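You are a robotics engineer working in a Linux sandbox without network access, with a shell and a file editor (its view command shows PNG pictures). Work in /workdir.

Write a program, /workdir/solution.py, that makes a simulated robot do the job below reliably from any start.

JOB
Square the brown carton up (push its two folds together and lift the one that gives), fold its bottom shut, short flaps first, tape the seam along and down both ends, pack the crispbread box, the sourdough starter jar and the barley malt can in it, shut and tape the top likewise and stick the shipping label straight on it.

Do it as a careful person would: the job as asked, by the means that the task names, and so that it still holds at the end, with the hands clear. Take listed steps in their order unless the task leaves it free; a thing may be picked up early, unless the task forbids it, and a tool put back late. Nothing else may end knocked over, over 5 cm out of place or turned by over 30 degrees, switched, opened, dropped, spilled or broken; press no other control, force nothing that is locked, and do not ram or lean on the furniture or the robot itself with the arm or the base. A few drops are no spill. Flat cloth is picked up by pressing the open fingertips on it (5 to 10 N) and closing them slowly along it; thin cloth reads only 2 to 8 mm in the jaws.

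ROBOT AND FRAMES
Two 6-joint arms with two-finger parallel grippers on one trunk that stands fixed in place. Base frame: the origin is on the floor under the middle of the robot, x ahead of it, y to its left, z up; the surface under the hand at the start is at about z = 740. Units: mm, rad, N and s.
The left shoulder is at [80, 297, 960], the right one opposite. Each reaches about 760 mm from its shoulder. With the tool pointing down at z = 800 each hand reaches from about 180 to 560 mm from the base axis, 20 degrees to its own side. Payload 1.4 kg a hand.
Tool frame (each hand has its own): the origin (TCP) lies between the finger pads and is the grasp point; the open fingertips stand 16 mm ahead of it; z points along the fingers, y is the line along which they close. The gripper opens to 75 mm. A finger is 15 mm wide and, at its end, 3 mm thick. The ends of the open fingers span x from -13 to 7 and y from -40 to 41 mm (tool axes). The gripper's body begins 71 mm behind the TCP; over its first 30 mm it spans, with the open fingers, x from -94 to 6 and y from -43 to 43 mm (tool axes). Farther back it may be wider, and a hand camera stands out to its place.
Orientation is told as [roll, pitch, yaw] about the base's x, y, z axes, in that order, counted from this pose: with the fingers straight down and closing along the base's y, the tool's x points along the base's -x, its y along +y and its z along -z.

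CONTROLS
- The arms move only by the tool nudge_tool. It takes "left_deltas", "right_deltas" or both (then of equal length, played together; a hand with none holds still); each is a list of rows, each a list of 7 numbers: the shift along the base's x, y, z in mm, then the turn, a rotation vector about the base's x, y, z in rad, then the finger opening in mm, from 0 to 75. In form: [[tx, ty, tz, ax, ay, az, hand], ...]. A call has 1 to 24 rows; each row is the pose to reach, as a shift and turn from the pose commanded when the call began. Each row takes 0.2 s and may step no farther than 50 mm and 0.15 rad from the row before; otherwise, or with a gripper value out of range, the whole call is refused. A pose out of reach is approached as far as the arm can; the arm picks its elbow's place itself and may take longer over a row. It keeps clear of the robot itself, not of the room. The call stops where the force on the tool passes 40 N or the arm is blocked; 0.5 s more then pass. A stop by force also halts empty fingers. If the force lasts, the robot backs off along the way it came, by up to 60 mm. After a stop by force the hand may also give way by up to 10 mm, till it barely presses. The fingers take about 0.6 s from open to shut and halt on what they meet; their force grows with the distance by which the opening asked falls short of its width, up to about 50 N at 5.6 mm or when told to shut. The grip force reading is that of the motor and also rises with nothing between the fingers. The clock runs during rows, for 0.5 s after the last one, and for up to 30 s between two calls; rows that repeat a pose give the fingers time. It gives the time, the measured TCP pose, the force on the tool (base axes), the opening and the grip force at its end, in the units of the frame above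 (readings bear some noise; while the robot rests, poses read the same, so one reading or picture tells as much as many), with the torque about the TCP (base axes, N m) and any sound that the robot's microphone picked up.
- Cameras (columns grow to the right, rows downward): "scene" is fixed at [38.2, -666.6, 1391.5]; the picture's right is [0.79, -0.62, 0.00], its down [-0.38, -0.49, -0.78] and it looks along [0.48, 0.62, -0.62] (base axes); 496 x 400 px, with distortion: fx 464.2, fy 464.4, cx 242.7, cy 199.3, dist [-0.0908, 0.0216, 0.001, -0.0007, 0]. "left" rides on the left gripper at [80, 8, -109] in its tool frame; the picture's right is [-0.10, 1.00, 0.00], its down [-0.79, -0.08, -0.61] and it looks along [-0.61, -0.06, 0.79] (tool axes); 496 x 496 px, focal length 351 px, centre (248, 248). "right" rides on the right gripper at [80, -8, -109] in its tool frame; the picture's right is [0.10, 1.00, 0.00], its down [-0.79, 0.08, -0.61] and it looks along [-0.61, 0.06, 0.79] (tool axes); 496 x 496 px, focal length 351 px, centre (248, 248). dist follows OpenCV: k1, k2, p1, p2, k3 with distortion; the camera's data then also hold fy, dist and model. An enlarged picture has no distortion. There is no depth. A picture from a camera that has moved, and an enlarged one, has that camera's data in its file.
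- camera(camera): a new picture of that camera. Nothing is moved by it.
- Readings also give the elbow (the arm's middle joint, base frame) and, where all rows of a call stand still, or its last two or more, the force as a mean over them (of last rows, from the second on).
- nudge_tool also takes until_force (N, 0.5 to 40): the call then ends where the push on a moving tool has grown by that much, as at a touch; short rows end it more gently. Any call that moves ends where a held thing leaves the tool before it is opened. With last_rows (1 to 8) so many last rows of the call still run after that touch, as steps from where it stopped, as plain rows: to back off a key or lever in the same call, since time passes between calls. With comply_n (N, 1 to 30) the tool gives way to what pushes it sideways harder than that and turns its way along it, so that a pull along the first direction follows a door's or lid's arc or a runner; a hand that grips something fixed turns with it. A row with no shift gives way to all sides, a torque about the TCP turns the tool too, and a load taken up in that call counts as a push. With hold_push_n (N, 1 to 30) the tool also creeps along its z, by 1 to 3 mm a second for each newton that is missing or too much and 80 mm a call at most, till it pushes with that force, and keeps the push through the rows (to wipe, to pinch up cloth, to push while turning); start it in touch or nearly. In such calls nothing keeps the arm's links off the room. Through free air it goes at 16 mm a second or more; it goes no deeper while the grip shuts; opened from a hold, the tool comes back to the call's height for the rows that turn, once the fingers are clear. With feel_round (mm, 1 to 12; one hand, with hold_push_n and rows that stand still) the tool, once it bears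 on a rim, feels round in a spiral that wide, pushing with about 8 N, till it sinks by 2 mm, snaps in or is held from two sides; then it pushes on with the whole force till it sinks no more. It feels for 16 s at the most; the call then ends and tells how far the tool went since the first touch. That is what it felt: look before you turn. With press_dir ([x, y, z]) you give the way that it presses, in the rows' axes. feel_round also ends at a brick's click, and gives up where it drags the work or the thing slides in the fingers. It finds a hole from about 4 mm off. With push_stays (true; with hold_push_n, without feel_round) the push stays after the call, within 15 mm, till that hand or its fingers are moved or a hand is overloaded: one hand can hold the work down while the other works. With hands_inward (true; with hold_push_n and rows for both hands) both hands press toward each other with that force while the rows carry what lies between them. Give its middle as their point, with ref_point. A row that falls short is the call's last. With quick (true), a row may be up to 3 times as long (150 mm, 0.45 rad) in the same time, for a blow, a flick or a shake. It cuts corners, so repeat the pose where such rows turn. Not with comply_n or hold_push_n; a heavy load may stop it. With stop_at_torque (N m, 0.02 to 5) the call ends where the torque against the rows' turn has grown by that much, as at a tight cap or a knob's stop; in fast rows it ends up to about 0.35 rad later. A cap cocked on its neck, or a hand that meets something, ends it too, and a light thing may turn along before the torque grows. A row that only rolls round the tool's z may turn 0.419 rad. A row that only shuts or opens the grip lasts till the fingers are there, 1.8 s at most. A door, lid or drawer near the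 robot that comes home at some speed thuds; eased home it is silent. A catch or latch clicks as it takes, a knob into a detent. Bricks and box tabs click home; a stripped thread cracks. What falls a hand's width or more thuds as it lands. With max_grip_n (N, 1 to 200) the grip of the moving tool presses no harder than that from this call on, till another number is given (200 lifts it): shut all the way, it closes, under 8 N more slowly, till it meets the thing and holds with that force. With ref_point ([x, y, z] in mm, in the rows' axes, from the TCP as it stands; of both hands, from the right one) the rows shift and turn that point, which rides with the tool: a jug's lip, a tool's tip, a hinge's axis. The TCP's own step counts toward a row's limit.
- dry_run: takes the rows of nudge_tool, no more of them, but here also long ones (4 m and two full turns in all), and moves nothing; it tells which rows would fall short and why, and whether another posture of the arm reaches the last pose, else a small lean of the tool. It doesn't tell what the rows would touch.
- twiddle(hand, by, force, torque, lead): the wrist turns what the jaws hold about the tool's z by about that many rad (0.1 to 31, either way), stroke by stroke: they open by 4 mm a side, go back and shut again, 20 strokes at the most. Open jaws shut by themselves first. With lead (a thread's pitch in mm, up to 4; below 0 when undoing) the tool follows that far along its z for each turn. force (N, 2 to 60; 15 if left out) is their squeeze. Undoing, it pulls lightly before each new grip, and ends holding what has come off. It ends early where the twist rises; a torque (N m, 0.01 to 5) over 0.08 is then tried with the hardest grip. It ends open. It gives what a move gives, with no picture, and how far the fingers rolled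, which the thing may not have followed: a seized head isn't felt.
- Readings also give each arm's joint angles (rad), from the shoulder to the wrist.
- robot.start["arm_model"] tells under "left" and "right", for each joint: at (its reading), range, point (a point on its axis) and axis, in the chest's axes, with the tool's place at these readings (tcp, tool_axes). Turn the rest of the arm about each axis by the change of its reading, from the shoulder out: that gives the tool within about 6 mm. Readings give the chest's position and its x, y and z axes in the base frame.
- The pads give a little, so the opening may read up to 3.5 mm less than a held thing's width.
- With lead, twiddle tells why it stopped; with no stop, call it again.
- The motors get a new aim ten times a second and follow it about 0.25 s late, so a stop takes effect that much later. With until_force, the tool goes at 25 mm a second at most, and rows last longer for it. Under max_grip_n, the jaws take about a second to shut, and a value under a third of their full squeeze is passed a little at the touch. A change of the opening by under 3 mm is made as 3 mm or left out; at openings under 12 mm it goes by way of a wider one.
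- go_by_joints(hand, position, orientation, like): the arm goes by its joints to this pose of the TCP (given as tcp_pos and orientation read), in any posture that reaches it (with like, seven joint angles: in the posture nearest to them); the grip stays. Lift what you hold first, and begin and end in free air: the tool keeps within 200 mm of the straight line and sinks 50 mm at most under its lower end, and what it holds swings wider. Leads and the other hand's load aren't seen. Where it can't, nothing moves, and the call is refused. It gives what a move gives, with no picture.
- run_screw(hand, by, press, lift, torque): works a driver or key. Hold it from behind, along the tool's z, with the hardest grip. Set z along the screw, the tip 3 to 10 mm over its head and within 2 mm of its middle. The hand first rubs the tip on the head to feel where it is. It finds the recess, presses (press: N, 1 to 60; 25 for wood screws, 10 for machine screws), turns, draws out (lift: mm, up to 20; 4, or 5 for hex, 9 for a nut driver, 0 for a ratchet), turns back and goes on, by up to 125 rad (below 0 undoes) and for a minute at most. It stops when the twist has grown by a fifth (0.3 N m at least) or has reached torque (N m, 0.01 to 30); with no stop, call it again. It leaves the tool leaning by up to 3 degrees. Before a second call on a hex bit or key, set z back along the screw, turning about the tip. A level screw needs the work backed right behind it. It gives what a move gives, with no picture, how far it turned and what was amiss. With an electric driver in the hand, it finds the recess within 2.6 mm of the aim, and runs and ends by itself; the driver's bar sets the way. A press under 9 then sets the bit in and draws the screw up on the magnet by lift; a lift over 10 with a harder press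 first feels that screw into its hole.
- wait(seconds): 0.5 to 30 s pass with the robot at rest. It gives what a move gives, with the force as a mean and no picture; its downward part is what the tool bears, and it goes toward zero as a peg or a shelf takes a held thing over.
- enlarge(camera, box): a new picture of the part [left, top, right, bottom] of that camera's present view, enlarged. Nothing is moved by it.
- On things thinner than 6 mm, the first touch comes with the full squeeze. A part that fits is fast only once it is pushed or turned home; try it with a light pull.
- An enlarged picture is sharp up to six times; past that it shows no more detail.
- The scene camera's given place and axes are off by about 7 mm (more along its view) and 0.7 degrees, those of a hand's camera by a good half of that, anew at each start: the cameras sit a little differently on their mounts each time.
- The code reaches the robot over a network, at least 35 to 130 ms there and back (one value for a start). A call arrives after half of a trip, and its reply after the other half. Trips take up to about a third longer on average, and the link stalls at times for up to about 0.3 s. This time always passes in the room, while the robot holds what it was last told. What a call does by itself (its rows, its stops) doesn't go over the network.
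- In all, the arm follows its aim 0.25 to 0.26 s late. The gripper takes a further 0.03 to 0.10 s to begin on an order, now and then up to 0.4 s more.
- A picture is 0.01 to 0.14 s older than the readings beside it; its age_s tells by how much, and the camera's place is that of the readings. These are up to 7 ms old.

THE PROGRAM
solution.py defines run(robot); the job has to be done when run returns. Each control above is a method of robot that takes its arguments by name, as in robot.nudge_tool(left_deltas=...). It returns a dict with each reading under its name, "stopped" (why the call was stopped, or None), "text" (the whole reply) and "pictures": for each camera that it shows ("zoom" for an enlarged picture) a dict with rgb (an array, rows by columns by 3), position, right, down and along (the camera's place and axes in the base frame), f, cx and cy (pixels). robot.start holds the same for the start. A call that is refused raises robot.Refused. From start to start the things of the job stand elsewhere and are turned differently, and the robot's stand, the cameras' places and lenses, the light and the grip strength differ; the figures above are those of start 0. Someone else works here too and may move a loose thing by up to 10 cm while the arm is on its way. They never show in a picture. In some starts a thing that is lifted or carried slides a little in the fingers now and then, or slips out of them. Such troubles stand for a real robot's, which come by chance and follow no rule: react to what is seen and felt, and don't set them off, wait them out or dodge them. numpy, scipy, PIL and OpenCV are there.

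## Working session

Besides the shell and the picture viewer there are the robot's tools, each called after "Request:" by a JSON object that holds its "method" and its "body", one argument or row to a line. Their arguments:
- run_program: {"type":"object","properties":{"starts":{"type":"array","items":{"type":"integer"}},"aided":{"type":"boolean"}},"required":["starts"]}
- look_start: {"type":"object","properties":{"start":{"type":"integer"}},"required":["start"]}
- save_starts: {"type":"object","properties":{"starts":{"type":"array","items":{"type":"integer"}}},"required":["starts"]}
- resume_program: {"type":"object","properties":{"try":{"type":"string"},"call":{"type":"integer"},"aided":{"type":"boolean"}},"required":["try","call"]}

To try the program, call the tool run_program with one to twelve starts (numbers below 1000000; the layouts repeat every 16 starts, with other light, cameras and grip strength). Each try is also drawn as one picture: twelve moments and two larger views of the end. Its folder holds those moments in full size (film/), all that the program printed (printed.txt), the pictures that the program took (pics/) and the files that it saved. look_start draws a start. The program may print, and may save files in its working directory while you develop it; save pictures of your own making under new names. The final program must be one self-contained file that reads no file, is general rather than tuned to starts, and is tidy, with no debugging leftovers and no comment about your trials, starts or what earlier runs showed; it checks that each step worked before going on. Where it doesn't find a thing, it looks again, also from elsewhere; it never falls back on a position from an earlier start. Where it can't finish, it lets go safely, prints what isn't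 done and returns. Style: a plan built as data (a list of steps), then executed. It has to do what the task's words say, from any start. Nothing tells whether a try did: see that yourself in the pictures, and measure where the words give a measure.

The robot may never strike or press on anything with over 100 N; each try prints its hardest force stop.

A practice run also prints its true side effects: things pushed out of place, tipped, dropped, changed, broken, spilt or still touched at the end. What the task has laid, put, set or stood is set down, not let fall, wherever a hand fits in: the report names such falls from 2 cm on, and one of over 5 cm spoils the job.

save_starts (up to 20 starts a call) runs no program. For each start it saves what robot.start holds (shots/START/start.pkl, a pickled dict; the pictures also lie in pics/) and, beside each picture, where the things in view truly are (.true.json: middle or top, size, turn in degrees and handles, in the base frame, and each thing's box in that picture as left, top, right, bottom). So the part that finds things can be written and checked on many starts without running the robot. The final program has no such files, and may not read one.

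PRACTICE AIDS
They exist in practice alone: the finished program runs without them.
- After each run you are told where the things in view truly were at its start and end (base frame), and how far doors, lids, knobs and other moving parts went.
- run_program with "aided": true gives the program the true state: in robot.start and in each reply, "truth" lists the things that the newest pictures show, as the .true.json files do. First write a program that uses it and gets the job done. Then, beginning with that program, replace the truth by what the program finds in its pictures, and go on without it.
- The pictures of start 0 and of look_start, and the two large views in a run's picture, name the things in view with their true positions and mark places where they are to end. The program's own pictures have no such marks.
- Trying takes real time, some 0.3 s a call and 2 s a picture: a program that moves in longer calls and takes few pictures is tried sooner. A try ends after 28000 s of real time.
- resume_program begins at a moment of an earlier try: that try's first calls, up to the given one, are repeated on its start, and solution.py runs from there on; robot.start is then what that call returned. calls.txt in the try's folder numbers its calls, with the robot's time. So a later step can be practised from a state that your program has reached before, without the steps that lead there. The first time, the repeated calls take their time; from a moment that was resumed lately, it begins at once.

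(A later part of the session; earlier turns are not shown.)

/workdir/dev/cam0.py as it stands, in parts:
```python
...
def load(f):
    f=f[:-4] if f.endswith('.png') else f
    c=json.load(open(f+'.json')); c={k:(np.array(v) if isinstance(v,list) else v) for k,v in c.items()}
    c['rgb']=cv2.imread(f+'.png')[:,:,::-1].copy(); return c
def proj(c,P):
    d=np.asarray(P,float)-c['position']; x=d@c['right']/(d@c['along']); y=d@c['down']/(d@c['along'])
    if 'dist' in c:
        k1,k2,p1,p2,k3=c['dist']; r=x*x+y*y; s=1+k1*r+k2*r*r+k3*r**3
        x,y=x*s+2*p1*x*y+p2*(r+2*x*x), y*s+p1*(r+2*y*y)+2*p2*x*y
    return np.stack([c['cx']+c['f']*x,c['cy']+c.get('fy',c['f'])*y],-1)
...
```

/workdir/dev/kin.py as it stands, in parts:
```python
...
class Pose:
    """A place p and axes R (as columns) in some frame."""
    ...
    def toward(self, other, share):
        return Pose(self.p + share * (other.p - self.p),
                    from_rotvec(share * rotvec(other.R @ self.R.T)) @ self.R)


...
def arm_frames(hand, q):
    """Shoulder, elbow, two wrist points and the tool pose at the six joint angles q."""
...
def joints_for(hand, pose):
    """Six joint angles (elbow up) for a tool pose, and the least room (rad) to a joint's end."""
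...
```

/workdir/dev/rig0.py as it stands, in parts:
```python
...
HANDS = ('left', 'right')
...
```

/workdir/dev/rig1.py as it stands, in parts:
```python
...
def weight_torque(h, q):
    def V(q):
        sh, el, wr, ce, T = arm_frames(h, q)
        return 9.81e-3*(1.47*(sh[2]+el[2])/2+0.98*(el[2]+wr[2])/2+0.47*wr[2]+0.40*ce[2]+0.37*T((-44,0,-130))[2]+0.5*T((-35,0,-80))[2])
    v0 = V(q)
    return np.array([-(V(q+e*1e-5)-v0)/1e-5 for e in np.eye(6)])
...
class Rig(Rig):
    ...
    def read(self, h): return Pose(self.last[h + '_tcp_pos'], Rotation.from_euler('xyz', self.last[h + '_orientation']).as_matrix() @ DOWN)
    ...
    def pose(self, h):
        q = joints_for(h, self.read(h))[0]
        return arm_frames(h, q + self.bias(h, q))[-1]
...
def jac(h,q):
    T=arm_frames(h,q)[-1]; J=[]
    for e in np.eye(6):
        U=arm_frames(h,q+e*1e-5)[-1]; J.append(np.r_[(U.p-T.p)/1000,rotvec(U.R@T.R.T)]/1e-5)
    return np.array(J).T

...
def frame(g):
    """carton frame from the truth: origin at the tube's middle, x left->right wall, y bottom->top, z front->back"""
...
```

View /workdir/tmp/lay.png

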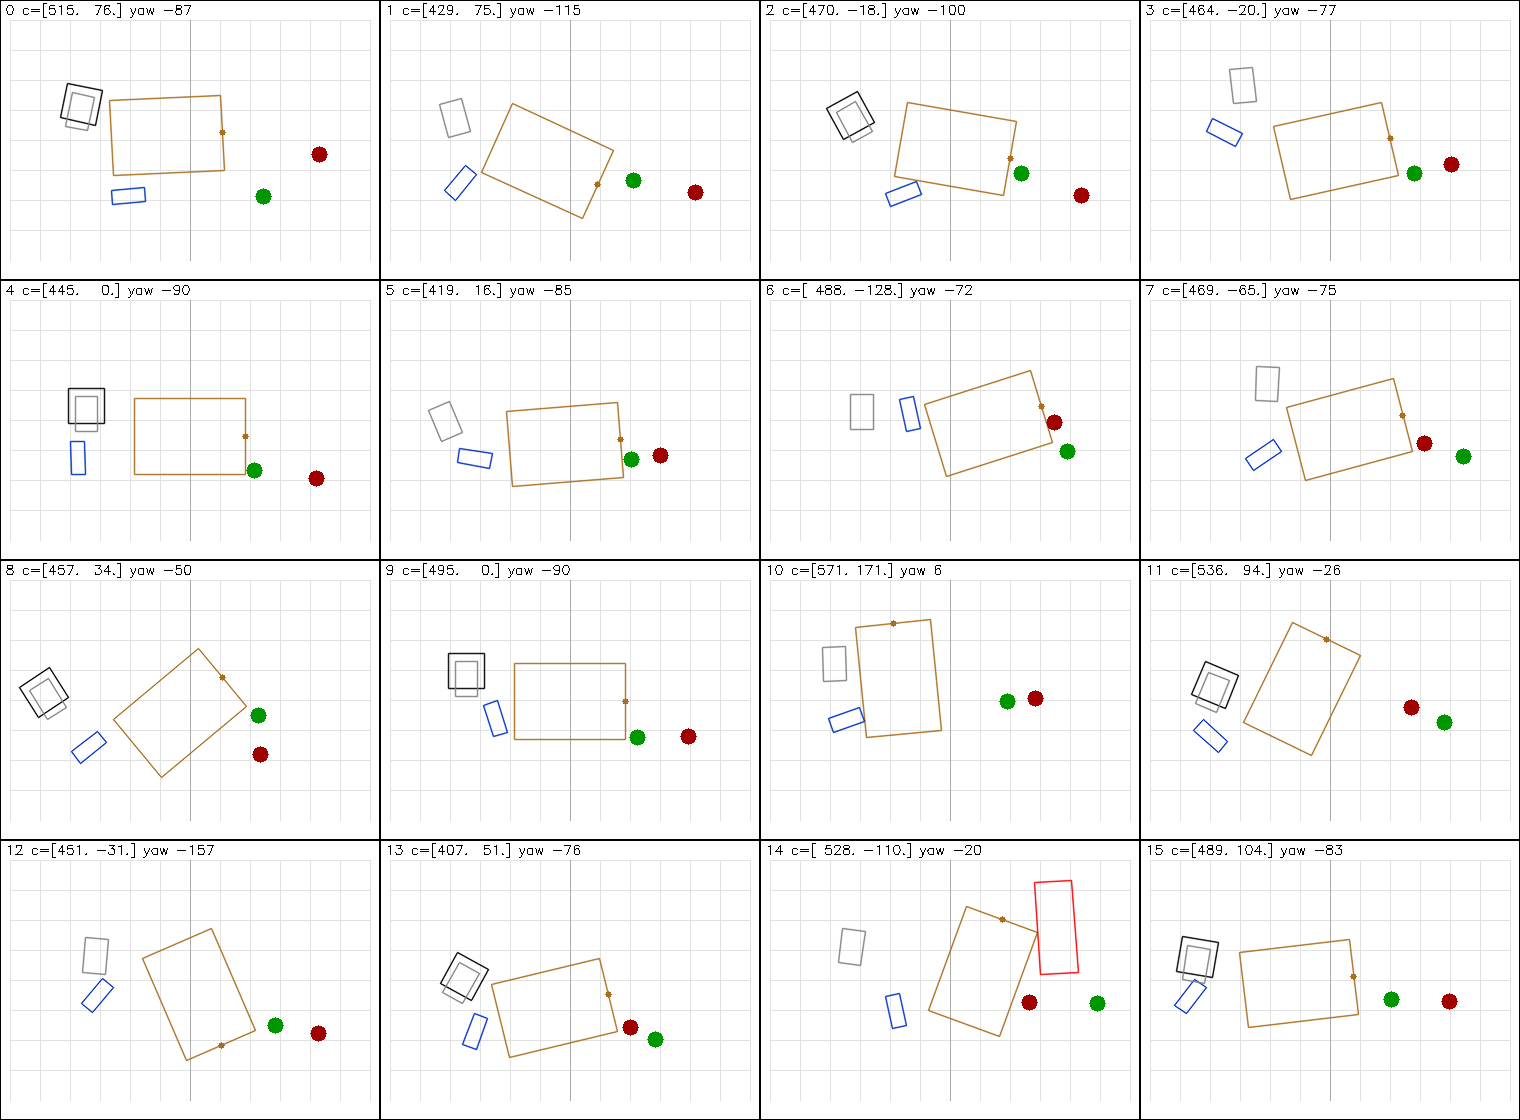

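View /workdir/tmp/a.png

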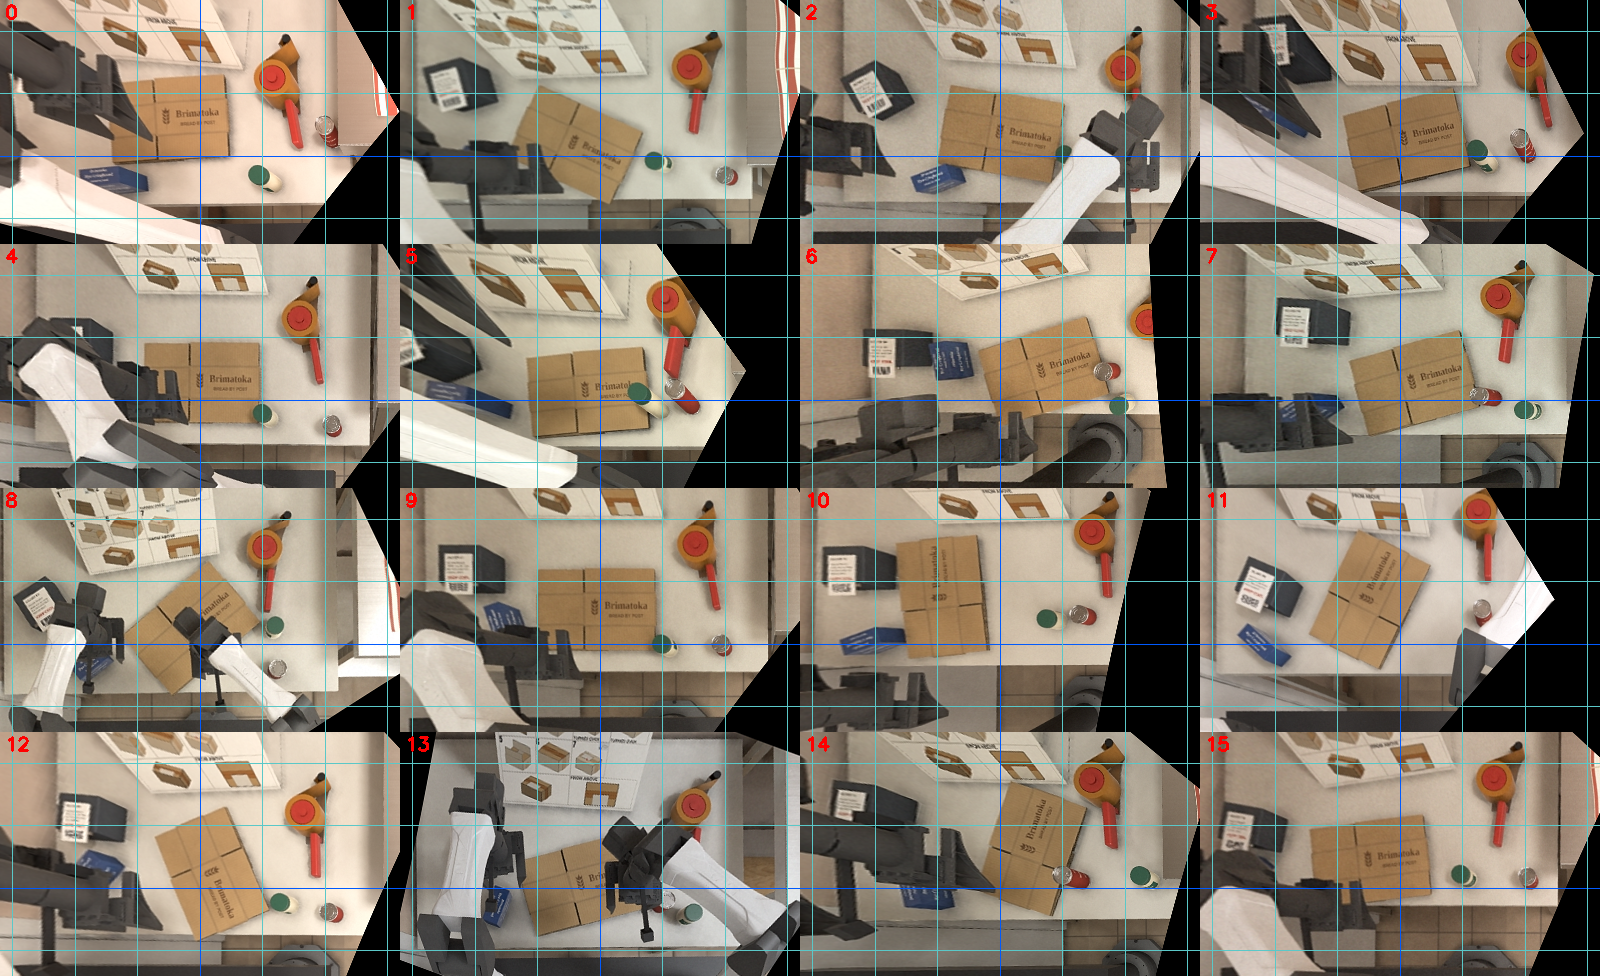

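```bash
cd /workdir; cat > tmp/t.py <<'E'
import sys; sys.path.insert(0,'/workdir/dev')
from rig1 import *
for run in ('006_start4','006_start9'):
    log=pickle.load(open(f'runs/{run}/state.pkl','rb'))
    for h in HANDS:
        A=[];E=[];G=[]
        for a,b in zip(log,log[1:]):
            Pa,Pb=Pose(*a['cmd'][h]),Pose(*b['cmd'][h])
            if np.linalg.norm(Pa.p-Pb.p)<1: continue
            qb=joints_for(h,Pb)[0]; qa=joints_for(h,Pa.toward(Pb,0.8))[0]
            l=b['last']; rd=Pose(l[h+'_tcp_pos'],Rotation.from_euler('xyz',l[h+'_orientation']).as_matrix()@DOWN)
            A.append(qb-qa); E.append((joints_for(h,rd)[0]-qb)*1000); G.append(weight_torque(h,qb))
        A,E,G=map(np.array,(A,E,G)); out=[]
        for j in range(6):
            k=np.abs(A[:,j])>0.02; M=np.c_[np.ones(k.sum()),np.sign(A[k,j])]
            x=np.linalg.lstsq(M,E[k,j],rcond=None)[0]; out.append('%5.1f%+6.1f s%4.1f'%(*x,(M@x-E[k,j]).std()))
        print(run,h[0],' | '.join(out))
E
python3 tmp/t.py; cut -c1-170 runs/022_start4/log.txt | head -24; python3 -c "
import pickle
s=pickle.load(open('shots/4/start.pkl','rb')); print({k:v for k,v in s.items() if k not in('pictures','arm_model','text')}); print({k:v for k,v in s['pictures']['scene'].items() if k!='rgb'})
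for c in (4,9): print(pickle.load(open(f'dev/cal_{c}.pkl','rb')))
" | cut -c1-1200
```

```text
006_start4 l   1.2  -5.4 s 3.6 |  -2.2 -18.8 s 6.7 |   4.2 -17.5 s 6.7 |  -0.6 -30.1 s11.7 |   2.5 -16.7 s 7.5 |  -0.4 -19.4 s 5.4
006_start4 r   1.7  -6.1 s 4.1 |  -1.8 -19.4 s 6.2 |   3.4 -16.6 s10.6 |   0.7 -27.6 s 7.1 |  -0.6 -25.7 s 4.6 |   1.7 -22.5 s 6.8
006_start9 l   0.1  -4.2 s 3.2 |  -0.4 -19.7 s 6.8 |   3.8 -16.9 s 3.7 |  -0.9 -28.6 s10.2 |   1.7 -21.5 s10.8 |  -1.9 -22.2 s 6.5
006_start9 r   0.5  -6.6 s 2.6 |  -1.2 -16.7 s 5.8 |   0.7 -16.3 s 9.4 |   2.9 -32.0 s 6.8 |  -1.6 -25.8 s 2.7 |   1.3 -24.9 s 6.7
[3]  l tip=[438.0 191.5 742.2] e=[-2.0 1.4 0.2] eR=[-0.0 0.6 1.0] F=[0.9 1.1 2.4] gap=0.0
[3]  r tip=[448.9 -183.7 759.0] e=[0.2 -1.1 2.1] eR=[0.1 -0.7 0.4] F=[-0.7 0.3 3.0] gap=39.9
[4]  l tip=[438.8 191.3 742.5] e=[-1.3 1.2 0.5] eR=[-0.1 0.4 0.9] F=[0.3 1.2 2.2] gap=0.0
[4]  r tip=[448.4 -158.8 758.3] e=[-0.3 -3.0 -0.6] eR=[-0.3 -0.1 -0.6] F=[0.3 -1.5 -1.6] gap=39.9
[5]  l tip=[439.5 179.0 745.2] e=[-0.5 -10.6 2.9] eR=[-1.7 -0.1 0.1] F=[1.3 27.4 3.1] gap=0.0
[5]  r tip=[448.4 -148.9 761.2] e=[-0.3 6.5 2.1] eR=[1.1 -0.4 0.3] F=[-0.8 -28.4 -0.7] gap=42.3
[5]  CNone yNone tNone? | bbf=0 btf=0 bw=178 fbf=0 ftf=0 lbf=0 ltf=0 lw=2
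[6]  l tip=[439.6 178.8 745.1] e=[-0.4 -10.8 2.9] eR=[-1.7 -0.2 0.1] F=[1.0 26.9 3.4] gap=0.0
[6]  r tip=[449.3 -147.5 781.9] e=[0.8 7.9 1.8] eR=[1.0 -0.1 0.5] F=[-0.8 -27.2 -0.1] gap=42.0
[6]  CNone yNone tNone? | bbf=0 btf=0 bw=170 fbf=0 ftf=0 lbf=0 ltf=0 lw=10
[7] 20 l tip=[438.6 184.5 743.4] e=[-1.4 -5.4 1.3] eR=[-0.9 0.2 0.3] F=[-0.1 13.5 4.2] gap=0.0
[7] 20 r tip=[451.5 -149.9 782.8] e=[0.1 -8.8 -4.2] eR=[-1.3 0.2 -0.6] F=[-1.0 -15.1 -2.8] gap=41.1
[7]  CNone yNone tNone? | bbf=0 btf=0 bw=169 fbf=0 ftf=0 lbf=0 ltf=0 lw=11
[8] 30 l tip=[438.7 186.5 742.8] e=[-1.3 -3.4 0.7] eR=[-0.6 0.3 0.5] F=[0.6 8.1 4.6] gap=0.0
[8] 30 r tip=[450.8 -147.5 796.0] e=[-0.6 -16.6 -13.8] eR=[-3.6 0.8 -1.1] F=[-0.1 -12.1 -2.4] gap=40.8
[8]  CNone yNone tNone? | bbf=0 btf=0 bw=163 fbf=0 ftf=0 lbf=0 ltf=0 lw=17
[9] 45 l tip=[438.8 187.9 742.6] e=[-1.2 -2.1 0.6] eR=[-0.4 0.3 0.7] F=[0.1 5.2 4.3] gap=0.0
[9] 45 r tip=[450.0 -135.4 825.1] e=[-1.3 -27.2 -14.7] eR=[-5.6 1.2 -2.0] F=[0.4 -10.8 0.4] gap=40.8
[9]  CNone yNone tNone? | bbf=0 btf=0 bw=151 fbf=0 ftf=0 lbf=0 ltf=0 lw=29
[11] 60 l tip=[438.9 188.4 742.5] e=[-1.1 -1.6 0.5] eR=[-0.4 0.4 1.0] F=[-0.1 5.3 6.4] gap=0.0
[11] 60 r tip=[449.7 -113.3 854.6] e=[-1.7 -32.1 -8.4] eR=[-6.7 0.9 -2.4] F=[-1.1 -11.6 4.1] gap=40.8
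[11]  CNone yNone tNone? | bbf=0 btf=0 bw=136 fbf=0 ftf=0 lbf=0 ltf=0 lw=44 rbf=-0 rw=44
[12] 75 l tip=[438.8 189.4 742.3] e=[-1.2 -0.7 0.3] eR=[-0.3 0.4 1.2] F=[-3.4 4.2 6.0] gap=0.0
[12] 75 r tip=[449.9 -82.6 878.7] e=[-1.5 -32.0 1.0] eR=[-6.4 1.4 -2.9] F=[-5.2 -11.3 10.8] gap=40.5
{'stopped': None, 'clock': 0.0, 'left_tcp_pos': [289.8, 173.3, 1029.6], 'left_orientation': [0.004, -0.021, -0.009], 'left_wrist_force': [-0.3, 0.9, -0.8], 'left_torque': [0.0, -0.01, -0.01], 'left_finger_gap': 75.0, 'left_gripper_force': 0.2, 'left_joint angles': [0.442, 0.113, 0.0, 1.504, 1.506, 1.583, 0.433], 'left_elbow': [105.1, 278.8, 1222.0], 'right_tcp_pos': [269.1, -65.1, 973.2], 'right_orientation': [-0.007, -0.024, 0.014], 'right_wrist_force': [-0.6, 0.5, 0.0], 'right_torque': [-0.03, 0.01, 0.04], 'right_finger_gap': 75.0, 'right_gripper_force': 0.1, 'right_joint angles': [0.759, 0.269, 0.0, 1.541, 1.318, 1.593, 0.745], 'right_elbow': [124.9, -238.1, 1214.0], 'chest position': [-0.0, -0.0, 960.0], 'chest axes': [[1.0, 0.0, 0.0], [0.0, 1.0, 0.0], [0.0, 0.0, 1.0]]}
{'position': array([ 106.4, -525.2, 1601.1]), 'right': array([ 0.8063, -0.5915,  0.    ]), 'down': array([-0.493 , -0.672 , -0.5526]), 'along': array([ 0.3269,  0.4456, -0.8334]), 'f': 372.8, 'cx': 242.7, 'cy': 199.3, 'fy': 373.0, 'dist': array([-0.0908,  0.0216,  0.001 , -0.0007,  0.    ]), 'model': 'radial', 'age_s': 0.081}
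{'left': array([-25.5671745 ,  -6.44305703, -22.68005539,  34.51818359,
       -33.89706503,  47.43877257,   1.00043838,  -2.19498584,
        -2.17839646,  -6.00714478,  -3.33610826,  -4.51474856]), 'right': array([  8.30883223, -44.4270011 ,  28.47878322, -73.32531542,
       -16.06205839, -16.26011056,   1.92461542,  -0.68828603,
        -1.37993203,  -1.339584  ,  -4.96602879,  -5.57106708])}
{'left': array([  4.16167448, -21.74438765,   4.07822855, -31.56418077,
         0.20939391,  19.1742896 ,  -2.59863682,   4.62459691,
        -3.25492478,   3.94984548,  -1.51458313,  -0.38047275]), 'right': array([ 12.70337489, -57.03249571,  42.73407906, -90.62477844,
        -5.18038075,  12.81900678,   3.79026018,  -2.78503177,
        -1.6321003 , -10.40568071,  -6.04768753,  -6.22097747])}
```

```bash
cd /workdir; cat > tmp/t.py <<'E'
import sys; sys.path.insert(0,'/workdir/dev')
from rig1 import *
seen=set()
for f in sorted(glob.glob('runs/*/state.pkl')):
    for s in pickle.load(open(f,'rb')):
        l=s['last']
        if l.get('stopped'):
            print(f[5:8],s['n'],l['stopped'][:200],'|',[x[:150] for x in l['text'].split('\n') if not x.startswith(('clock','left_','right_','chest','truth'))][:4])
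print(l['text'][:1500]); print(l.keys())
E
python3 tmp/t.py | cut -c1-520 | tail -42; cut -c1-170 runs/029_start4/log.txt | tail -32
```

```text
004 1 stopped in row 11 (left hand): the force on the tool passed its limit at 47 N (the readings are from after the stop); the commanded pose is now the measured one | ["left joints allow a turn about the tool's z of: [2.269, -2.094]", "right joints allow a turn about the tool's z of: [2.269, -2.094]", 'the left forearm leant on something, up to 15 N', 'stops so far: 1, the hardest at 47 N']
004 2 stopped in row 11 (left hand): the force on the tool passed its limit at 47 N (the readings are from after the stop); the commanded pose is now the measured one | ["left joints allow a turn about the tool's z of: [2.269, -2.094]", "right joints allow a turn about the tool's z of: [2.269, -2.094]", 'the left forearm leant on something, up to 15 N', 'stops so far: 1, the hardest at 47 N']
004 3 stopped in row 11 (left hand): the force on the tool passed its limit at 47 N (the readings are from after the stop); the commanded pose is now the measured one | ["left joints allow a turn about the tool's z of: [2.269, -2.094]", "right joints allow a turn about the tool's z of: [2.269, -2.094]", 'the left forearm leant on something, up to 15 N', 'stops so far: 1, the hardest at 47 N']
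004 4 stopped in row 11 (left hand): the force on the tool passed its limit at 47 N (the readings are from after the stop); the commanded pose is now the measured one | ["left joints allow a turn about the tool's z of: [2.269, -2.094]", "right joints allow a turn about the tool's z of: [2.269, -2.094]", 'the left forearm leant on something, up to 15 N', 'stops so far: 1, the hardest at 47 N']
004 5 stopped in row 11 (left hand): the force on the tool passed its limit at 47 N (the readings are from after the stop); the commanded pose is now the measured one | ["left joints allow a turn about the tool's z of: [2.269, -2.094]", "right joints allow a turn about the tool's z of: [2.269, -2.094]", 'the left forearm leant on something, up to 15 N', 'stops so far: 1, the hardest at 47 N']
004 6 stopped in row 11 (left hand): the force on the tool passed its limit at 47 N (the readings are from after the stop); the commanded pose is now the measured one | ["left joints allow a turn about the tool's z of: [2.269, -2.094]", "right joints allow a turn about the tool's z of: [2.269, -2.094]", 'the left forearm leant on something, up to 15 N', 'stops so far: 1, the hardest at 47 N']
005 4 stopped in row 6 (left hand): the force on the tool changed by as much as was asked; the commanded pose now lies on the row's line, as far along as the tool got | ["left joints allow a turn about the tool's z of: [1.92, -2.094]", "stopped in row 6 (left hand): the force on the tool changed by as much as was asked; the commanded pose now lies on the row's line, as far along as th"]
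005 5 stopped in row 17 (right hand): the force on the tool changed by as much as was asked; the commanded pose now lies on the row's line, as far along as the tool got | ["right joints allow a turn about the tool's z of: [2.269, -1.92]", "stopped in row 17 (right hand): the force on the tool changed by as much as was asked; the commanded pose now lies on the row's line, as far along as "]
005 6 stopped in row 17 (right hand): the force on the tool changed by as much as was asked; the commanded pose now lies on the row's line, as far along as the tool got | ["right joints allow a turn about the tool's z of: [2.269, -1.92]", "stopped in row 17 (right hand): the force on the tool changed by as much as was asked; the commanded pose now lies on the row's line, as far along as "]
005 7 stopped in row 17 (right hand): the force on the tool changed by as much as was asked; the commanded pose now lies on the row's line, as far along as the tool got | ["right joints allow a turn about the tool's z of: [2.269, -1.92]", "stopped in row 17 (right hand): the force on the tool changed by as much as was asked; the commanded pose now lies on the row's line, as far along as "]
005 8 stopped in row 17 (right hand): the force on the tool changed by as much as was asked; the commanded pose now lies on the row's line, as far along as the tool got | ["right joints allow a turn about the tool's z of: [2.269, -1.92]", "stopped in row 17 (right hand): the force on the tool changed by as much as was asked; the commanded pose now lies on the row's line, as far along as "]
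010 11 stopped in row 5 (left hand): the force on the tool passed its limit at 41 N (the readings are from after the stop); the commanded pose is now the measured one | ["left joints allow a turn about the tool's z of: [2.269, -1.92]", "right joints allow a turn about the tool's z of: [1.745, -2.443]", 'stops so far: 1, the hardest at 41 N', 'stopped in row 5 (left hand): the force on the tool passed its limit at 41 N (the readings are from after the stop); the commanded pose is now the mea']
029 67 stopped in row 5 (right hand): the held thing left the tool; the commanded pose is now the measured one | ["left joints allow a turn about the tool's z of: [2.618, -1.571]", "right joints allow a turn about the tool's z of: [1.571, -2.618]", 'stopped in row 5 (right hand): the held thing left the tool; the commanded pose is now the measured one']
029 68 stopped in row 5 (left hand): the held thing left the tool; the commanded pose is now the measured one | ["left joints allow a turn about the tool's z of: [2.618, -1.571]", "right joints allow a turn about the tool's z of: [1.571, -2.618]", 'stopped in row 5 (left hand): the held thing left the tool; the commanded pose is now the measured one']
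clock: 309.6
left_tcp_pos: [325.6, 103.7, 967.7]
left_orientation: [0.117, -1.052, -1.063]
left_wrist_force: [3.6, -0.8, 1.8]
left_torque: [0.09, 0.08, 0.01]
left_finger_gap: 50.1
left_gripper_force: 0.0
left_joint angles: [0.483, -0.431, 0.0, 2.534, 0.026, 1.187, -0.297]
left_elbow: [-19.9, 342.0, 1200.0]
right_tcp_pos: [570.3, -363.0, 1125.5]
right_orientation: [1.122, -0.935, -0.468]
right_wrist_force: [-5.8, 4.2, -8.0]
right_torque: [-0.21, -0.06, -0.09]
right_finger_gap: 21.9
right_gripper_force: 51.5
right_joint angles: [-0.414, 0.487, 0.0, 1.122, 0.538, 0.492, 0.066]
right_elbow: [191.1, -358.0, 1192.8]
left joints allow a turn about the tool's z of: [1.745, -2.443]
chest position: [0.1, -0.0, 960.0]
chest axes: [[1.0, 0.0, -0.0001], [0.0, 1.0, 0.0], [0.0001, 0.0, 1.0]]
dict_keys(['stopped', 'text', 'clock', 'left_tcp_pos', 'left_orientation', 'left_wrist_force', 'left_torque', 'left_finger_gap', 'left_gripper_force', 'left_joint angles', 'left_elbow', 'right_tcp_pos', 'right_orientation', 'right_wrist_force', 'right_torque', 'right_finger_gap', 'right_gripper_force', 'right_joint angles', 'right_elbow', "left joints allow a turn about the tool's z of", 'chest position', 'chest axes', 'truth'])
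    mid [419.3  -5.5 866. ] ex [-0.01 -1.    0.  ] ey [-0. -0. -1.]
[66]  l tip=[393.2 89.2 865.4] e=[-2.0 0.8 -5.1] eR=[0.7 0.4 -0.6] F=[2.9 -0.4 1.9] gap=38.1
[66]  r tip=[394.1 -99.3 862.9] e=[-1.2 0.1 -7.5] eR=[-0.6 0.3 0.1] F=[2.5 1.4 3.7] gap=42.3
[66]  C[344, -4, 866] y-90 t90 | bbf=0 btf=2? bw=93 fbf=0 ftf=1 lbf=146 ltf=0? lw=87 rbf=144 rtf=-0 rw=87
    mid [420.4  -8.3 867. ] ex [-0.01 -1.    0.  ] ey [-0. -0. -1.]
4.3
  >> stopped in row 5 (right hand): the held thing left the tool; the commanded pose is now the measured one
  stopped: stopped in row 5 (right hand): the held thing left the tool; the commanded pose is now the measured one
[67]  l tip=[392.3 93.2 864.7] e=[0.0 0.0 0.0] eR=[0.0 0.0 0.0] F=[-0.2 -0.4 2.5] gap=30.0
[67]  r tip=[393.9 -104.1 861.6] e=[0.0 0.0 0.0] eR=[0.0 0.0 0.0] F=[-0.4 -0.2 2.6] gap=30.0
[67]  C[344, -4, 866] y-90 t90 | bbf=0 btf=2? bw=92 fbf=1 ftf=0 lbf=152 ltf=0? lw=88 rbf=154 rtf=-0 rw=88
    mid [420.3  -6.6 866. ] ex [-0.01 -1.    0.  ] ey [-0. -0. -1.]
3.4
  >> stopped in row 5 (left hand): the held thing left the tool; the commanded pose is now the measured one
  stopped: stopped in row 5 (left hand): the held thing left the tool; the commanded pose is now the measured one
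[68]  l tip=[392.6 101.4 864.9] e=[0.0 0.0 0.0] eR=[0.0 0.0 0.0] F=[0.2 -1.5 1.7] gap=16.8
[68]  r tip=[394.5 -109.3 859.4] e=[0.0 0.0 0.0] eR=[0.0 0.0 0.0] F=[-0.3 -0.3 1.1] gap=16.2
[68]  C[344, -4, 866] y-90 t90 | bbf=0 btf=2? bw=91 fbf=1 ftf=0 lbf=165 ltf=0? lw=89 rbf=167 rtf=-0 rw=89
    mid [421.3  -5.7 867. ] ex [ 0. -1.  0.] ey [-0. -0. -1.]
2.2
[69]  l tip=[392.8 103.8 864.2] e=[-2.4 -3.2 1.7] eR=[-0.9 0.3 -0.5] F=[1.2 -2.5 5.2] gap=9.3
[69]  r tip=[394.5 -114.5 859.1] e=[-0.7 3.7 -3.3] eR=[0.1 0.2 -0.0] F=[5.0 6.3 3.0] gap=10.2
[69]  C[344, -5, 866] y-90 t90 | bbf=0 btf=2? bw=90 fbf=1 ftf=1 lbf=172 ltf=0? lw=90 rbf=172 rtf=-0 rw=90
    mid [421.3  -6.3 866. ] ex [ 0. -1.  0.] ey [-0. -0. -1.]
30.0
[71]  C[346, -6, 866] y-90 t90 | bbf=0 btf=1 bw=90 fbf=1 ftf=1 lbf=125 ltf=-0 lw=90 rbf=122 rtf=-0 rw=90
    mid [422.3  -6.3 866. ] ex [ 0. -1.  0.] ey [-0. -0. -1.]
[72]  C[346, -5, 866] y-90 t90 | bbf=0 btf=1 bw=91 fbf=1 ftf=1 lbf=98 ltf=-0 lw=89 rbf=98 rtf=-0 rw=89
    mid [423.3  -6.  866. ] ex [ 0. -1.  0.] ey [-0. -0. -1.]
[74]  C[346, -5, 866] y-90 t90 | bbf=0 btf=1? bw=91 fbf=1 ftf=1 lbf=98 ltf=-0 lw=89 rbf=98 rtf=-0 rw=89
    mid [423.3  -6.  866. ] ex [ 0. -1.  0.] ey [-0. -0. -1.]
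47.01734972000122
```

```bash
cd /workdir; cat > tmp/t.py <<'E'
import sys; sys.path.insert(0,'/workdir/dev')
from rig1 import *; from cam0 import *
W=np.full((800,1000,3),255,np.uint8); rows=[]
for s in range(16):
    o=[]
    for cam in ('scene','left','right'):
        c=load(f'shots/{s}/pics/000_{cam}'); im=cv2.GaussianBlur(c['rgb'].astype(np.float32),(0,0),1.0)
        P=np.array([(x,y,740) for x in range(330,640,10) for y in range(-400,400,10)],float); uv=proj(c,P); d=(P-c['position'])@c['along']
        ok=(d>0)&(uv>1).all(1)&(uv[:,0]<495)&(uv[:,1]<im.shape[0]-1); px=im[uv[ok,1].astype(int),uv[ok,0].astype(int)]
        b=px[:,2]; w=np.median(px[(b>=np.percentile(b,70))&(b<=np.percentile(b,92))],0)
        o.append(str(w.astype(int)))
        if cam!='scene':
            f=im[440:490,20:476].reshape(-1,3); f=np.median(f[f.sum(1)<=np.percentile(f.sum(1),30)],0); o.append('f'+str(f.astype(int)))
        L=np.log((im+4)/(w+4)); u=L[...,0]-L[...,1]; v=L[...,1]-L[...,2]
        m=np.zeros(u.shape,bool); m[::3,::3]=1
        if cam=='scene':
            Pw=np.array([(x,y,750) for x in range(300,800,4) for y in range(-500,520,4)],float); uv=proj(c,Pw).astype(int); uv=uv[(uv>0).all(1)&(uv[:,0]<496)&(uv[:,1]<400)]; m[:]=0; m[uv[:,1],uv[:,0]]=1
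        X_=np.clip(400+u[m]*330,0,999).astype(int); Y_=np.clip(520-v[m]*330,0,799).astype(int); W[Y_,X_]=np.clip(im[m]/w*210,0,230)
    print(s,*o)
for t in np.arange(-1,1.9,0.2):
    cv2.line(W,(int(400+t*330),0),(int(400+t*330),8),(0,0,0)); cv2.putText(W,'%.1f'%t,(int(390+t*330),22),0,0.4,(0,0,0)); cv2.putText(W,'%.1f'%t,(2,int(524-t*330)),0,0.4,(0,0,0))
cv2.imwrite('tmp/a.png',W[:,:,::-1])
E
rm -f tmp/a.png; python3 tmp/t.py
```

```text
0 [241 215 193] [173 155 137] f[56 50 45] [190 186 177] f[42 40 39]
1 [201 198 180] [187 178 159] f[50 48 44] [163 152 132] f[35 33 29]
2 [191 179 162] [195 186 175] f[44 41 39] [230 218 197] f[56 51 46]
3 [182 168 152] [201 199 189] f[48 47 46] [222 218 208] f[54 53 52]
4 [212 199 183] [152 144 129] f[35 33 30] [158 153 140] f[36 34 32]
5 [212 203 178] [216 201 171] f[50 46 40] [175 165 145] f[41 39 34]
6 [174 156 133] [199 189 170] f[50 47 42] [197 153 102] f[49 42 36]
7 [186 180 163] [211 179 151] f[53 44 37] [197 185 162] f[47 43 38]
8 [210 200 180] [205 201 182] f[56 55 50] [189 176 154] f[49 45 39]
9 [193 180 158] [208 181 157] f[52 44 38] [189 170 146] f[44 38 32]
10 [206 189 168] [244 226 207] f[59 52 48] [225 216 201] f[50 47 45]
11 [211 199 186] [183 162 148] f[40 34 29] [184 176 165] f[47 45 42]
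12 [225 209 189] [224 213 200] f[45 42 40] [170 158 144] f[43 39 36]
13 [183 179 173] [199 219 226] f[58 64 69] [189 172 165] f[55 53 52]
14 [169 159 142] [173 163 142] f[41 39 34] [176 161 140] f[37 33 28]
15 [200 181 162] [213 191 170] f[56 50 45] [251 231 210] f[67 58 53]
```

View /workdir/tmp/a.png

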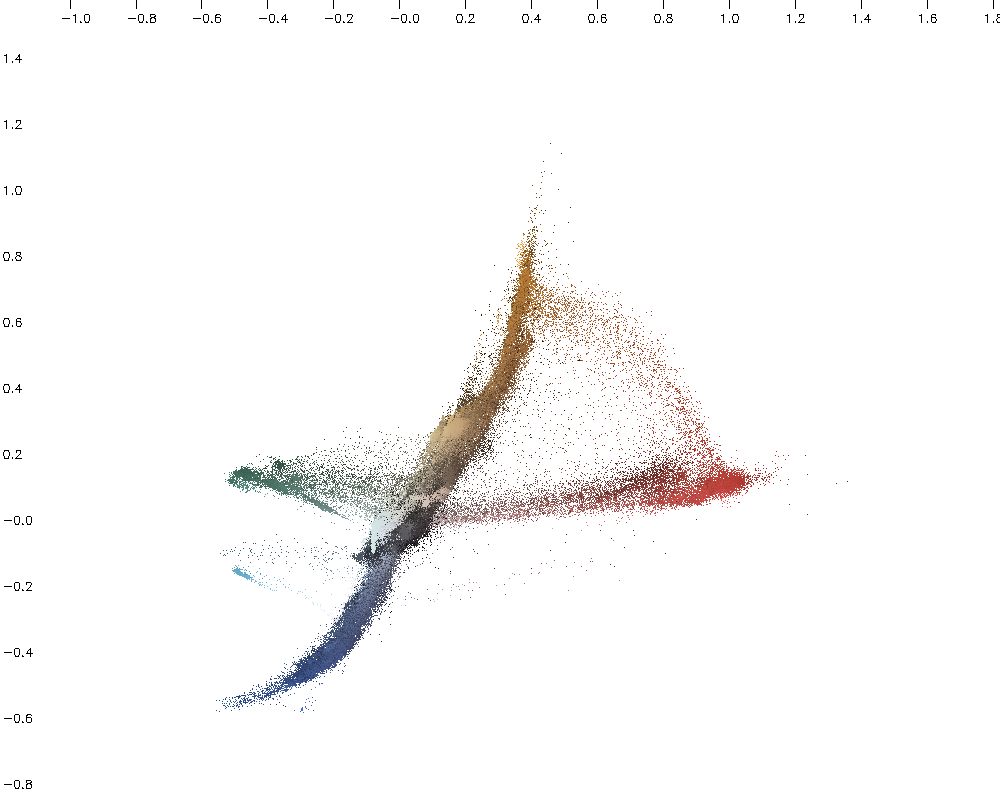

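```bash
mkdir -p /workdir/src; cd /workdir
cat > src/10_geometry.py <<'E'
"""Square a carton up, tape its bottom, pack it, tape its top and label it."""
import itertools
import math
import re

import cv2
import numpy as np
from scipy.spatial.transform import Rotation

# ---------------------------------------------------------------- geometry (mm; degrees unless said otherwise)

X, Y, Z = np.eye(3)
DOWN = np.diag([-1.0, 1.0, -1.0])
HANDS = ('left', 'right')
SIDE = {'left': 1.0, 'right': -1.0}
OTHER = {'left': 'right', 'right': 'left'}
TABLE = 740.0
CORNERS = np.array(list(itertools.product((-1.0, 1.0), repeat=3)))


def vec(*values):
    return np.array(values, float)


def norm(v):
    return float(np.linalg.norm(v))


def unit(v):
    return np.asarray(v, float) / norm(v)


def sin(angle):
    return math.sin(math.radians(angle))


def cos(angle):
    return math.cos(math.radians(angle))


def wrap(angle, period=360.0):
    return (angle + period / 2) % period - period / 2


def heading(angle):
    return vec(cos(angle), sin(angle), 0.0)


def bearing(v):
    return math.degrees(math.atan2(v[1], v[0]))


def level(p, z):
    return vec(p[0], p[1], z)


def skew(v):
    return np.array([[0.0, -v[2], v[1]], [v[2], 0.0, -v[0]], [-v[1], v[0], 0.0]])


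def spin(axis, radians):
    """Rotation matrices about a unit axis, for one angle or an array of them."""
    k = skew(axis)
    radians = np.asarray(radians, float)[..., None, None]
    return np.eye(3) + np.sin(radians) * k + (1 - np.cos(radians)) * (k @ k)


def turn(axis, angle):
    return spin(axis, math.radians(angle))


def rotvec(matrix):
    return Rotation.from_matrix(matrix).as_rotvec()


def from_rotvec(v):
    return spin(unit(v), norm(v)) if norm(v) > 1e-12 else np.eye(3)


class Pose:
    """A place p and axes R (as columns) in some frame."""

    def __init__(self, p=(0, 0, 0), R=None):
        self.p = np.array(p, float)
        self.R = np.eye(3) if R is None else np.array(R, float)

    def __mul__(self, other):
        return Pose(self.p + self.R @ other.p, self.R @ other.R)

    def __call__(self, points):
        return np.asarray(points, float) @ self.R.T + self.p

    @property
    def yaw(self):
        return bearing(self.R[:, 0])

    def inv(self):
        return Pose(-self.R.T @ self.p, self.R.T)

    def shifted(self, shift):
        return Pose(self.p + shift, self.R)

    def turned(self, axis, angle, about=None):
        q = turn(axis, angle)
        about = self.p if about is None else about
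        return Pose(about + q @ (self.p - about), q @ self.R)

    def toward(self, other, share):
        return Pose(self.p + share * (other.p - self.p), from_rotvec(share * rotvec(other.R @ self.R.T)) @ self.R)

    def gap_to(self, other):
        """Distance in mm and turn in rad."""
        return norm(other.p - self.p), norm(rotvec(other.R @ self.R.T))


def lying(x, y, z, yaw):
    return Pose((x, y, z), turn(Z, yaw))


def box_corners(low, high):
    return (vec(*low) + high) / 2 + CORNERS * (vec(*high) - low) / 2


def drum_corners(centre, radius, low, high):
    rim = [vec(*centre, 0) + radius * heading(a) for a in range(0, 360, 15)]
    return np.array([p + z * Z for z in (low, high) for p in rim])


# ---------------------------------------------------------------- the arms' build (joint angles in rad)

JOINT_RANGE = np.array([[-2.583, 3.019], [-1.536, 2.059], [0.035, 3.054],
                        [-1.536, 1.536], [0.035, 3.107], [-2.059, 2.059]])
UPPER_ARM, FOREARM, WRIST, HAND = vec(0, 0, 264), vec(245, 0, 60), vec(0, 0, -74), vec(44, 0, 166.3)
TIP = vec(-3, 0, 16)


def arm_chain(hand, q):
    """Joint places, joint axes, and the tool's place and axes, for one set of joint angles or an array of them."""
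    s = SIDE[hand]
    plane = spin(Z, -s * q[..., 0])
    upper = plane @ spin(Y, q[..., 1])
    fore = upper @ spin(Y, q[..., 2] - math.pi / 2)
    link = fore @ spin(Y, q[..., 3] - math.pi / 2)
    swung = link @ spin(X, s * (q[..., 4] - math.pi / 2))
    tool = swung @ spin(Z, s * q[..., 5]) @ DOWN
    base = vec(60, 300 * s, 960) + 0 * plane[..., 0]
    shoulder = base + 20 * plane[..., 0]
    elbow = shoulder + upper @ UPPER_ARM
    wrist = elbow + fore @ FOREARM
    centre = wrist + link @ WRIST
    places = np.stack([base, shoulder, elbow, wrist, centre, centre], -2)
    axes = np.stack([-s * plane[..., 2]] + 3 * [plane[..., 1]] + [s * link[..., 0], s * swung[..., 2]], -2)
    return places, axes, centre + tool @ HAND, tool


def tool_at(hand, q):
    return Pose(*arm_chain(hand, q)[2:])


def jacobian(hand, q, point=None):
    """How a point that rides on the tool shifts (mm) and turns with each joint."""
    places, axes, tcp, _ = arm_chain(hand, q)
    return np.vstack([np.cross(axes, (tcp if point is None else point) - places).T, axes.T])


def joint_torques(hand, q, force, at):
    """Torques (N m) with which the joints give a force at a point of the tool."""
    return jacobian(hand, q, tool_at(hand, q)(at))[:3].T @ force / 1000


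def own_weight(hand, q):
    """Torques (N m) with which the joints bear the arm."""
    places, axes, tcp, tool = arm_chain(hand, q)
    masses = ((1.47, (places[1] + places[2]) / 2, 2), (0.98, (places[2] + places[3]) / 2, 3), (0.47, places[3], 3),
              (0.40, places[4], 4), (0.87, tcp + tool @ vec(-39, 0, -101), 6))
    return sum(9.81e-3 * mass * np.cross(axes, place - places)[:, 2] * (np.arange(6) < joints)
               for mass, place, joints in masses)


def joints_for(hand, pose):
    """Joint angles (elbow up) for a tool pose, and the least room to a joint's end (below 0: out of reach)."""
    s = SIDE[hand]
    centre = pose.p - pose.R @ HAND - vec(60, 300 * s, 960)
    swing = math.atan2(centre[1], centre[0])
    local = spin(Z, -swing) @ pose.R
    sideways = math.asin(np.clip(local[1, 2], -1, 1))
    pitch = math.atan2(-local[0, 2], -local[2, 2])
    rest = (spin(Y, pitch) @ spin(X, sideways)).T @ local @ DOWN
    out = math.hypot(centre[0], centre[1]) - 20 - WRIST[2] * math.sin(pitch)
    up = centre[2] - WRIST[2] * math.cos(pitch)
    upper, fore = norm(UPPER_ARM), norm(FOREARM)
    cosine = (out ** 2 + up ** 2 - upper ** 2 - fore ** 2) / (2 * upper * fore)
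    bend = math.acos(np.clip(cosine, -1, 1))
    shoulder = math.atan2(out, up) - math.atan2(fore * math.sin(bend), upper + fore * math.cos(bend))
    elbow = bend + math.atan2(FOREARM[2], FOREARM[0])
    q = vec(-s * swing, shoulder, elbow, wrap(pitch + math.pi - shoulder - elbow, 2 * math.pi),
            math.pi / 2 + s * sideways, s * math.atan2(rest[1, 0], rest[0, 0]))
    room = min(np.min(q - JOINT_RANGE[:, 0]), np.min(JOINT_RANGE[:, 1] - q), bend - 0.15)
    return q, (room if cosine < 1 else 0.85 - cosine)


def down(yaw=0.0, lean=0.0, side=0.0):
    """Tool axes: the fingers swing from straight down by `lean` toward the heading `yaw` and by `side` to its left."""
    return turn(Z, yaw) @ turn(Y, -lean) @ turn(X, side) @ DOWN


def tool_axes(along, back):
    """Tool axes with z along the fingers and x (the camera's side) as near to `back` as can be."""
    z = unit(along)
    x = unit(back - z * np.dot(back, z))
    return np.column_stack([x, np.cross(z, x), z])


def placed(point, R, local=TIP):
    """The tool pose with axes R that puts a point of the tool, by default the fingertips, at a place."""
    return Pose(point - R @ local, R)


def hand_balls(hand, gap):
    """Balls (x, y, z, radius in tool axes) that cover the fingers, the gripper and its camera."""
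    s = SIDE[hand]
    finger = ((-3, 12, 5, 2), (-8, -5, 10, 3), (-14, -25, 15, 6), (-10, -50, 16, 10), (-42, -52, 18, 10),
              (-68, -62, 12, 8))
    balls = [(x, k * min(gap / 2 + out, 47 - r), z, r) for k in (1, -1) for x, z, r, out in finger]
    balls += [(x, y, -87, 19) for x in (-77, -44, -11) for y in (-26, 0, 26)]
    balls += [(-44, 0, z, 33) for z in (-120, -145, -166)]
    return np.array(balls + [(85, 8 * s, -120, 19), (55, 6 * s, -130, 9), (25, 3 * s, -138, 9)], float)


def arm_balls(hand, q, on_tool):
    """Middles and radii of balls that cover the arm and what rides on its tool."""
    places, axes, tcp, tool = arm_chain(hand, q)
    middles = [tcp[..., None, :] + on_tool[:, :3] @ np.swapaxes(tool, -1, -2)]
    radii = [on_tool[:, 3]]
    for first, shares, radius in ((1, np.linspace(0.3, 1, 5), 48), (2, np.linspace(0.14, 1, 7), 42), (3, vec(0.5), 40)):
        start, end = places[..., first, None, :], places[..., first + 1, None, :]
        middles.append(start + shares[:, None] * (end - start))
        radii.append(np.full(len(shares), radius))
    middles.append(places[..., 4, None, :] + SIDE[hand] * vec(40, 68)[:, None] * axes[..., 4, None, :])
    return np.concatenate(middles, -2), np.concatenate(radii + [vec(33, 33)])
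E
cat > tmp/t.py <<'E'
import sys; sys.path.insert(0,'/workdir/dev')
import rig1, hull, numpy as np
exec(open('src/10_geometry.py').read())
q=vec(.3,.2,1.4,.9,1.2,.5)
for h in HANDS:
    A=rig1.arm_frames(h,q)[-1]; B=tool_at(h,q); print(A.p-B.p,abs(A.R-B.R).max(),joints_for(h,B))
    J=jacobian(h,q); J[:3]/=1000; print(abs(J-rig1.jac(h,q)).max(), rig1.weight_torque(h,q)+own_weight(h,q), own_weight(h,q))
    print(arm_balls(h,np.array([q,q]),hand_balls(h,0))[0][0][-2:], hull.balls(h,rig1.Pose(B.p,B.R))[27:29])
E
python3 tmp/t.py
```

```text
[0. 0. 0.] 0.0 (array([0.3, 0.2, 1.4, 0.9, 1.2, 0.5]), np.float64(0.6359999999999997))
1.9137077176684114e-06 [ 0. -0. -0. -0. -0. -0.] [ 0.   -8.   -6.22 -0.83 -0.18  0.02]
[[ 437.77  183.14 1236.21]
 [ 459.2   176.51 1252.97]] [[ 437.77  183.14 1236.21   33.  ]
 [ 459.2   176.51 1252.97   33.  ]]
[0. 0. 0.] 0.0 (array([0.3, 0.2, 1.4, 0.9, 1.2, 0.5]), np.float64(0.6359999999999997))
1.9137077176684114e-06 [ 0. -0. -0. -0. -0. -0.] [ 0.   -8.   -6.22 -0.83 -0.18  0.02]
[[ 437.77 -183.14 1236.21]
 [ 459.2  -176.51 1252.97]] [[ 437.77 -183.14 1236.21   33.  ]
 [ 459.2  -176.51 1252.97   33.  ]]
```

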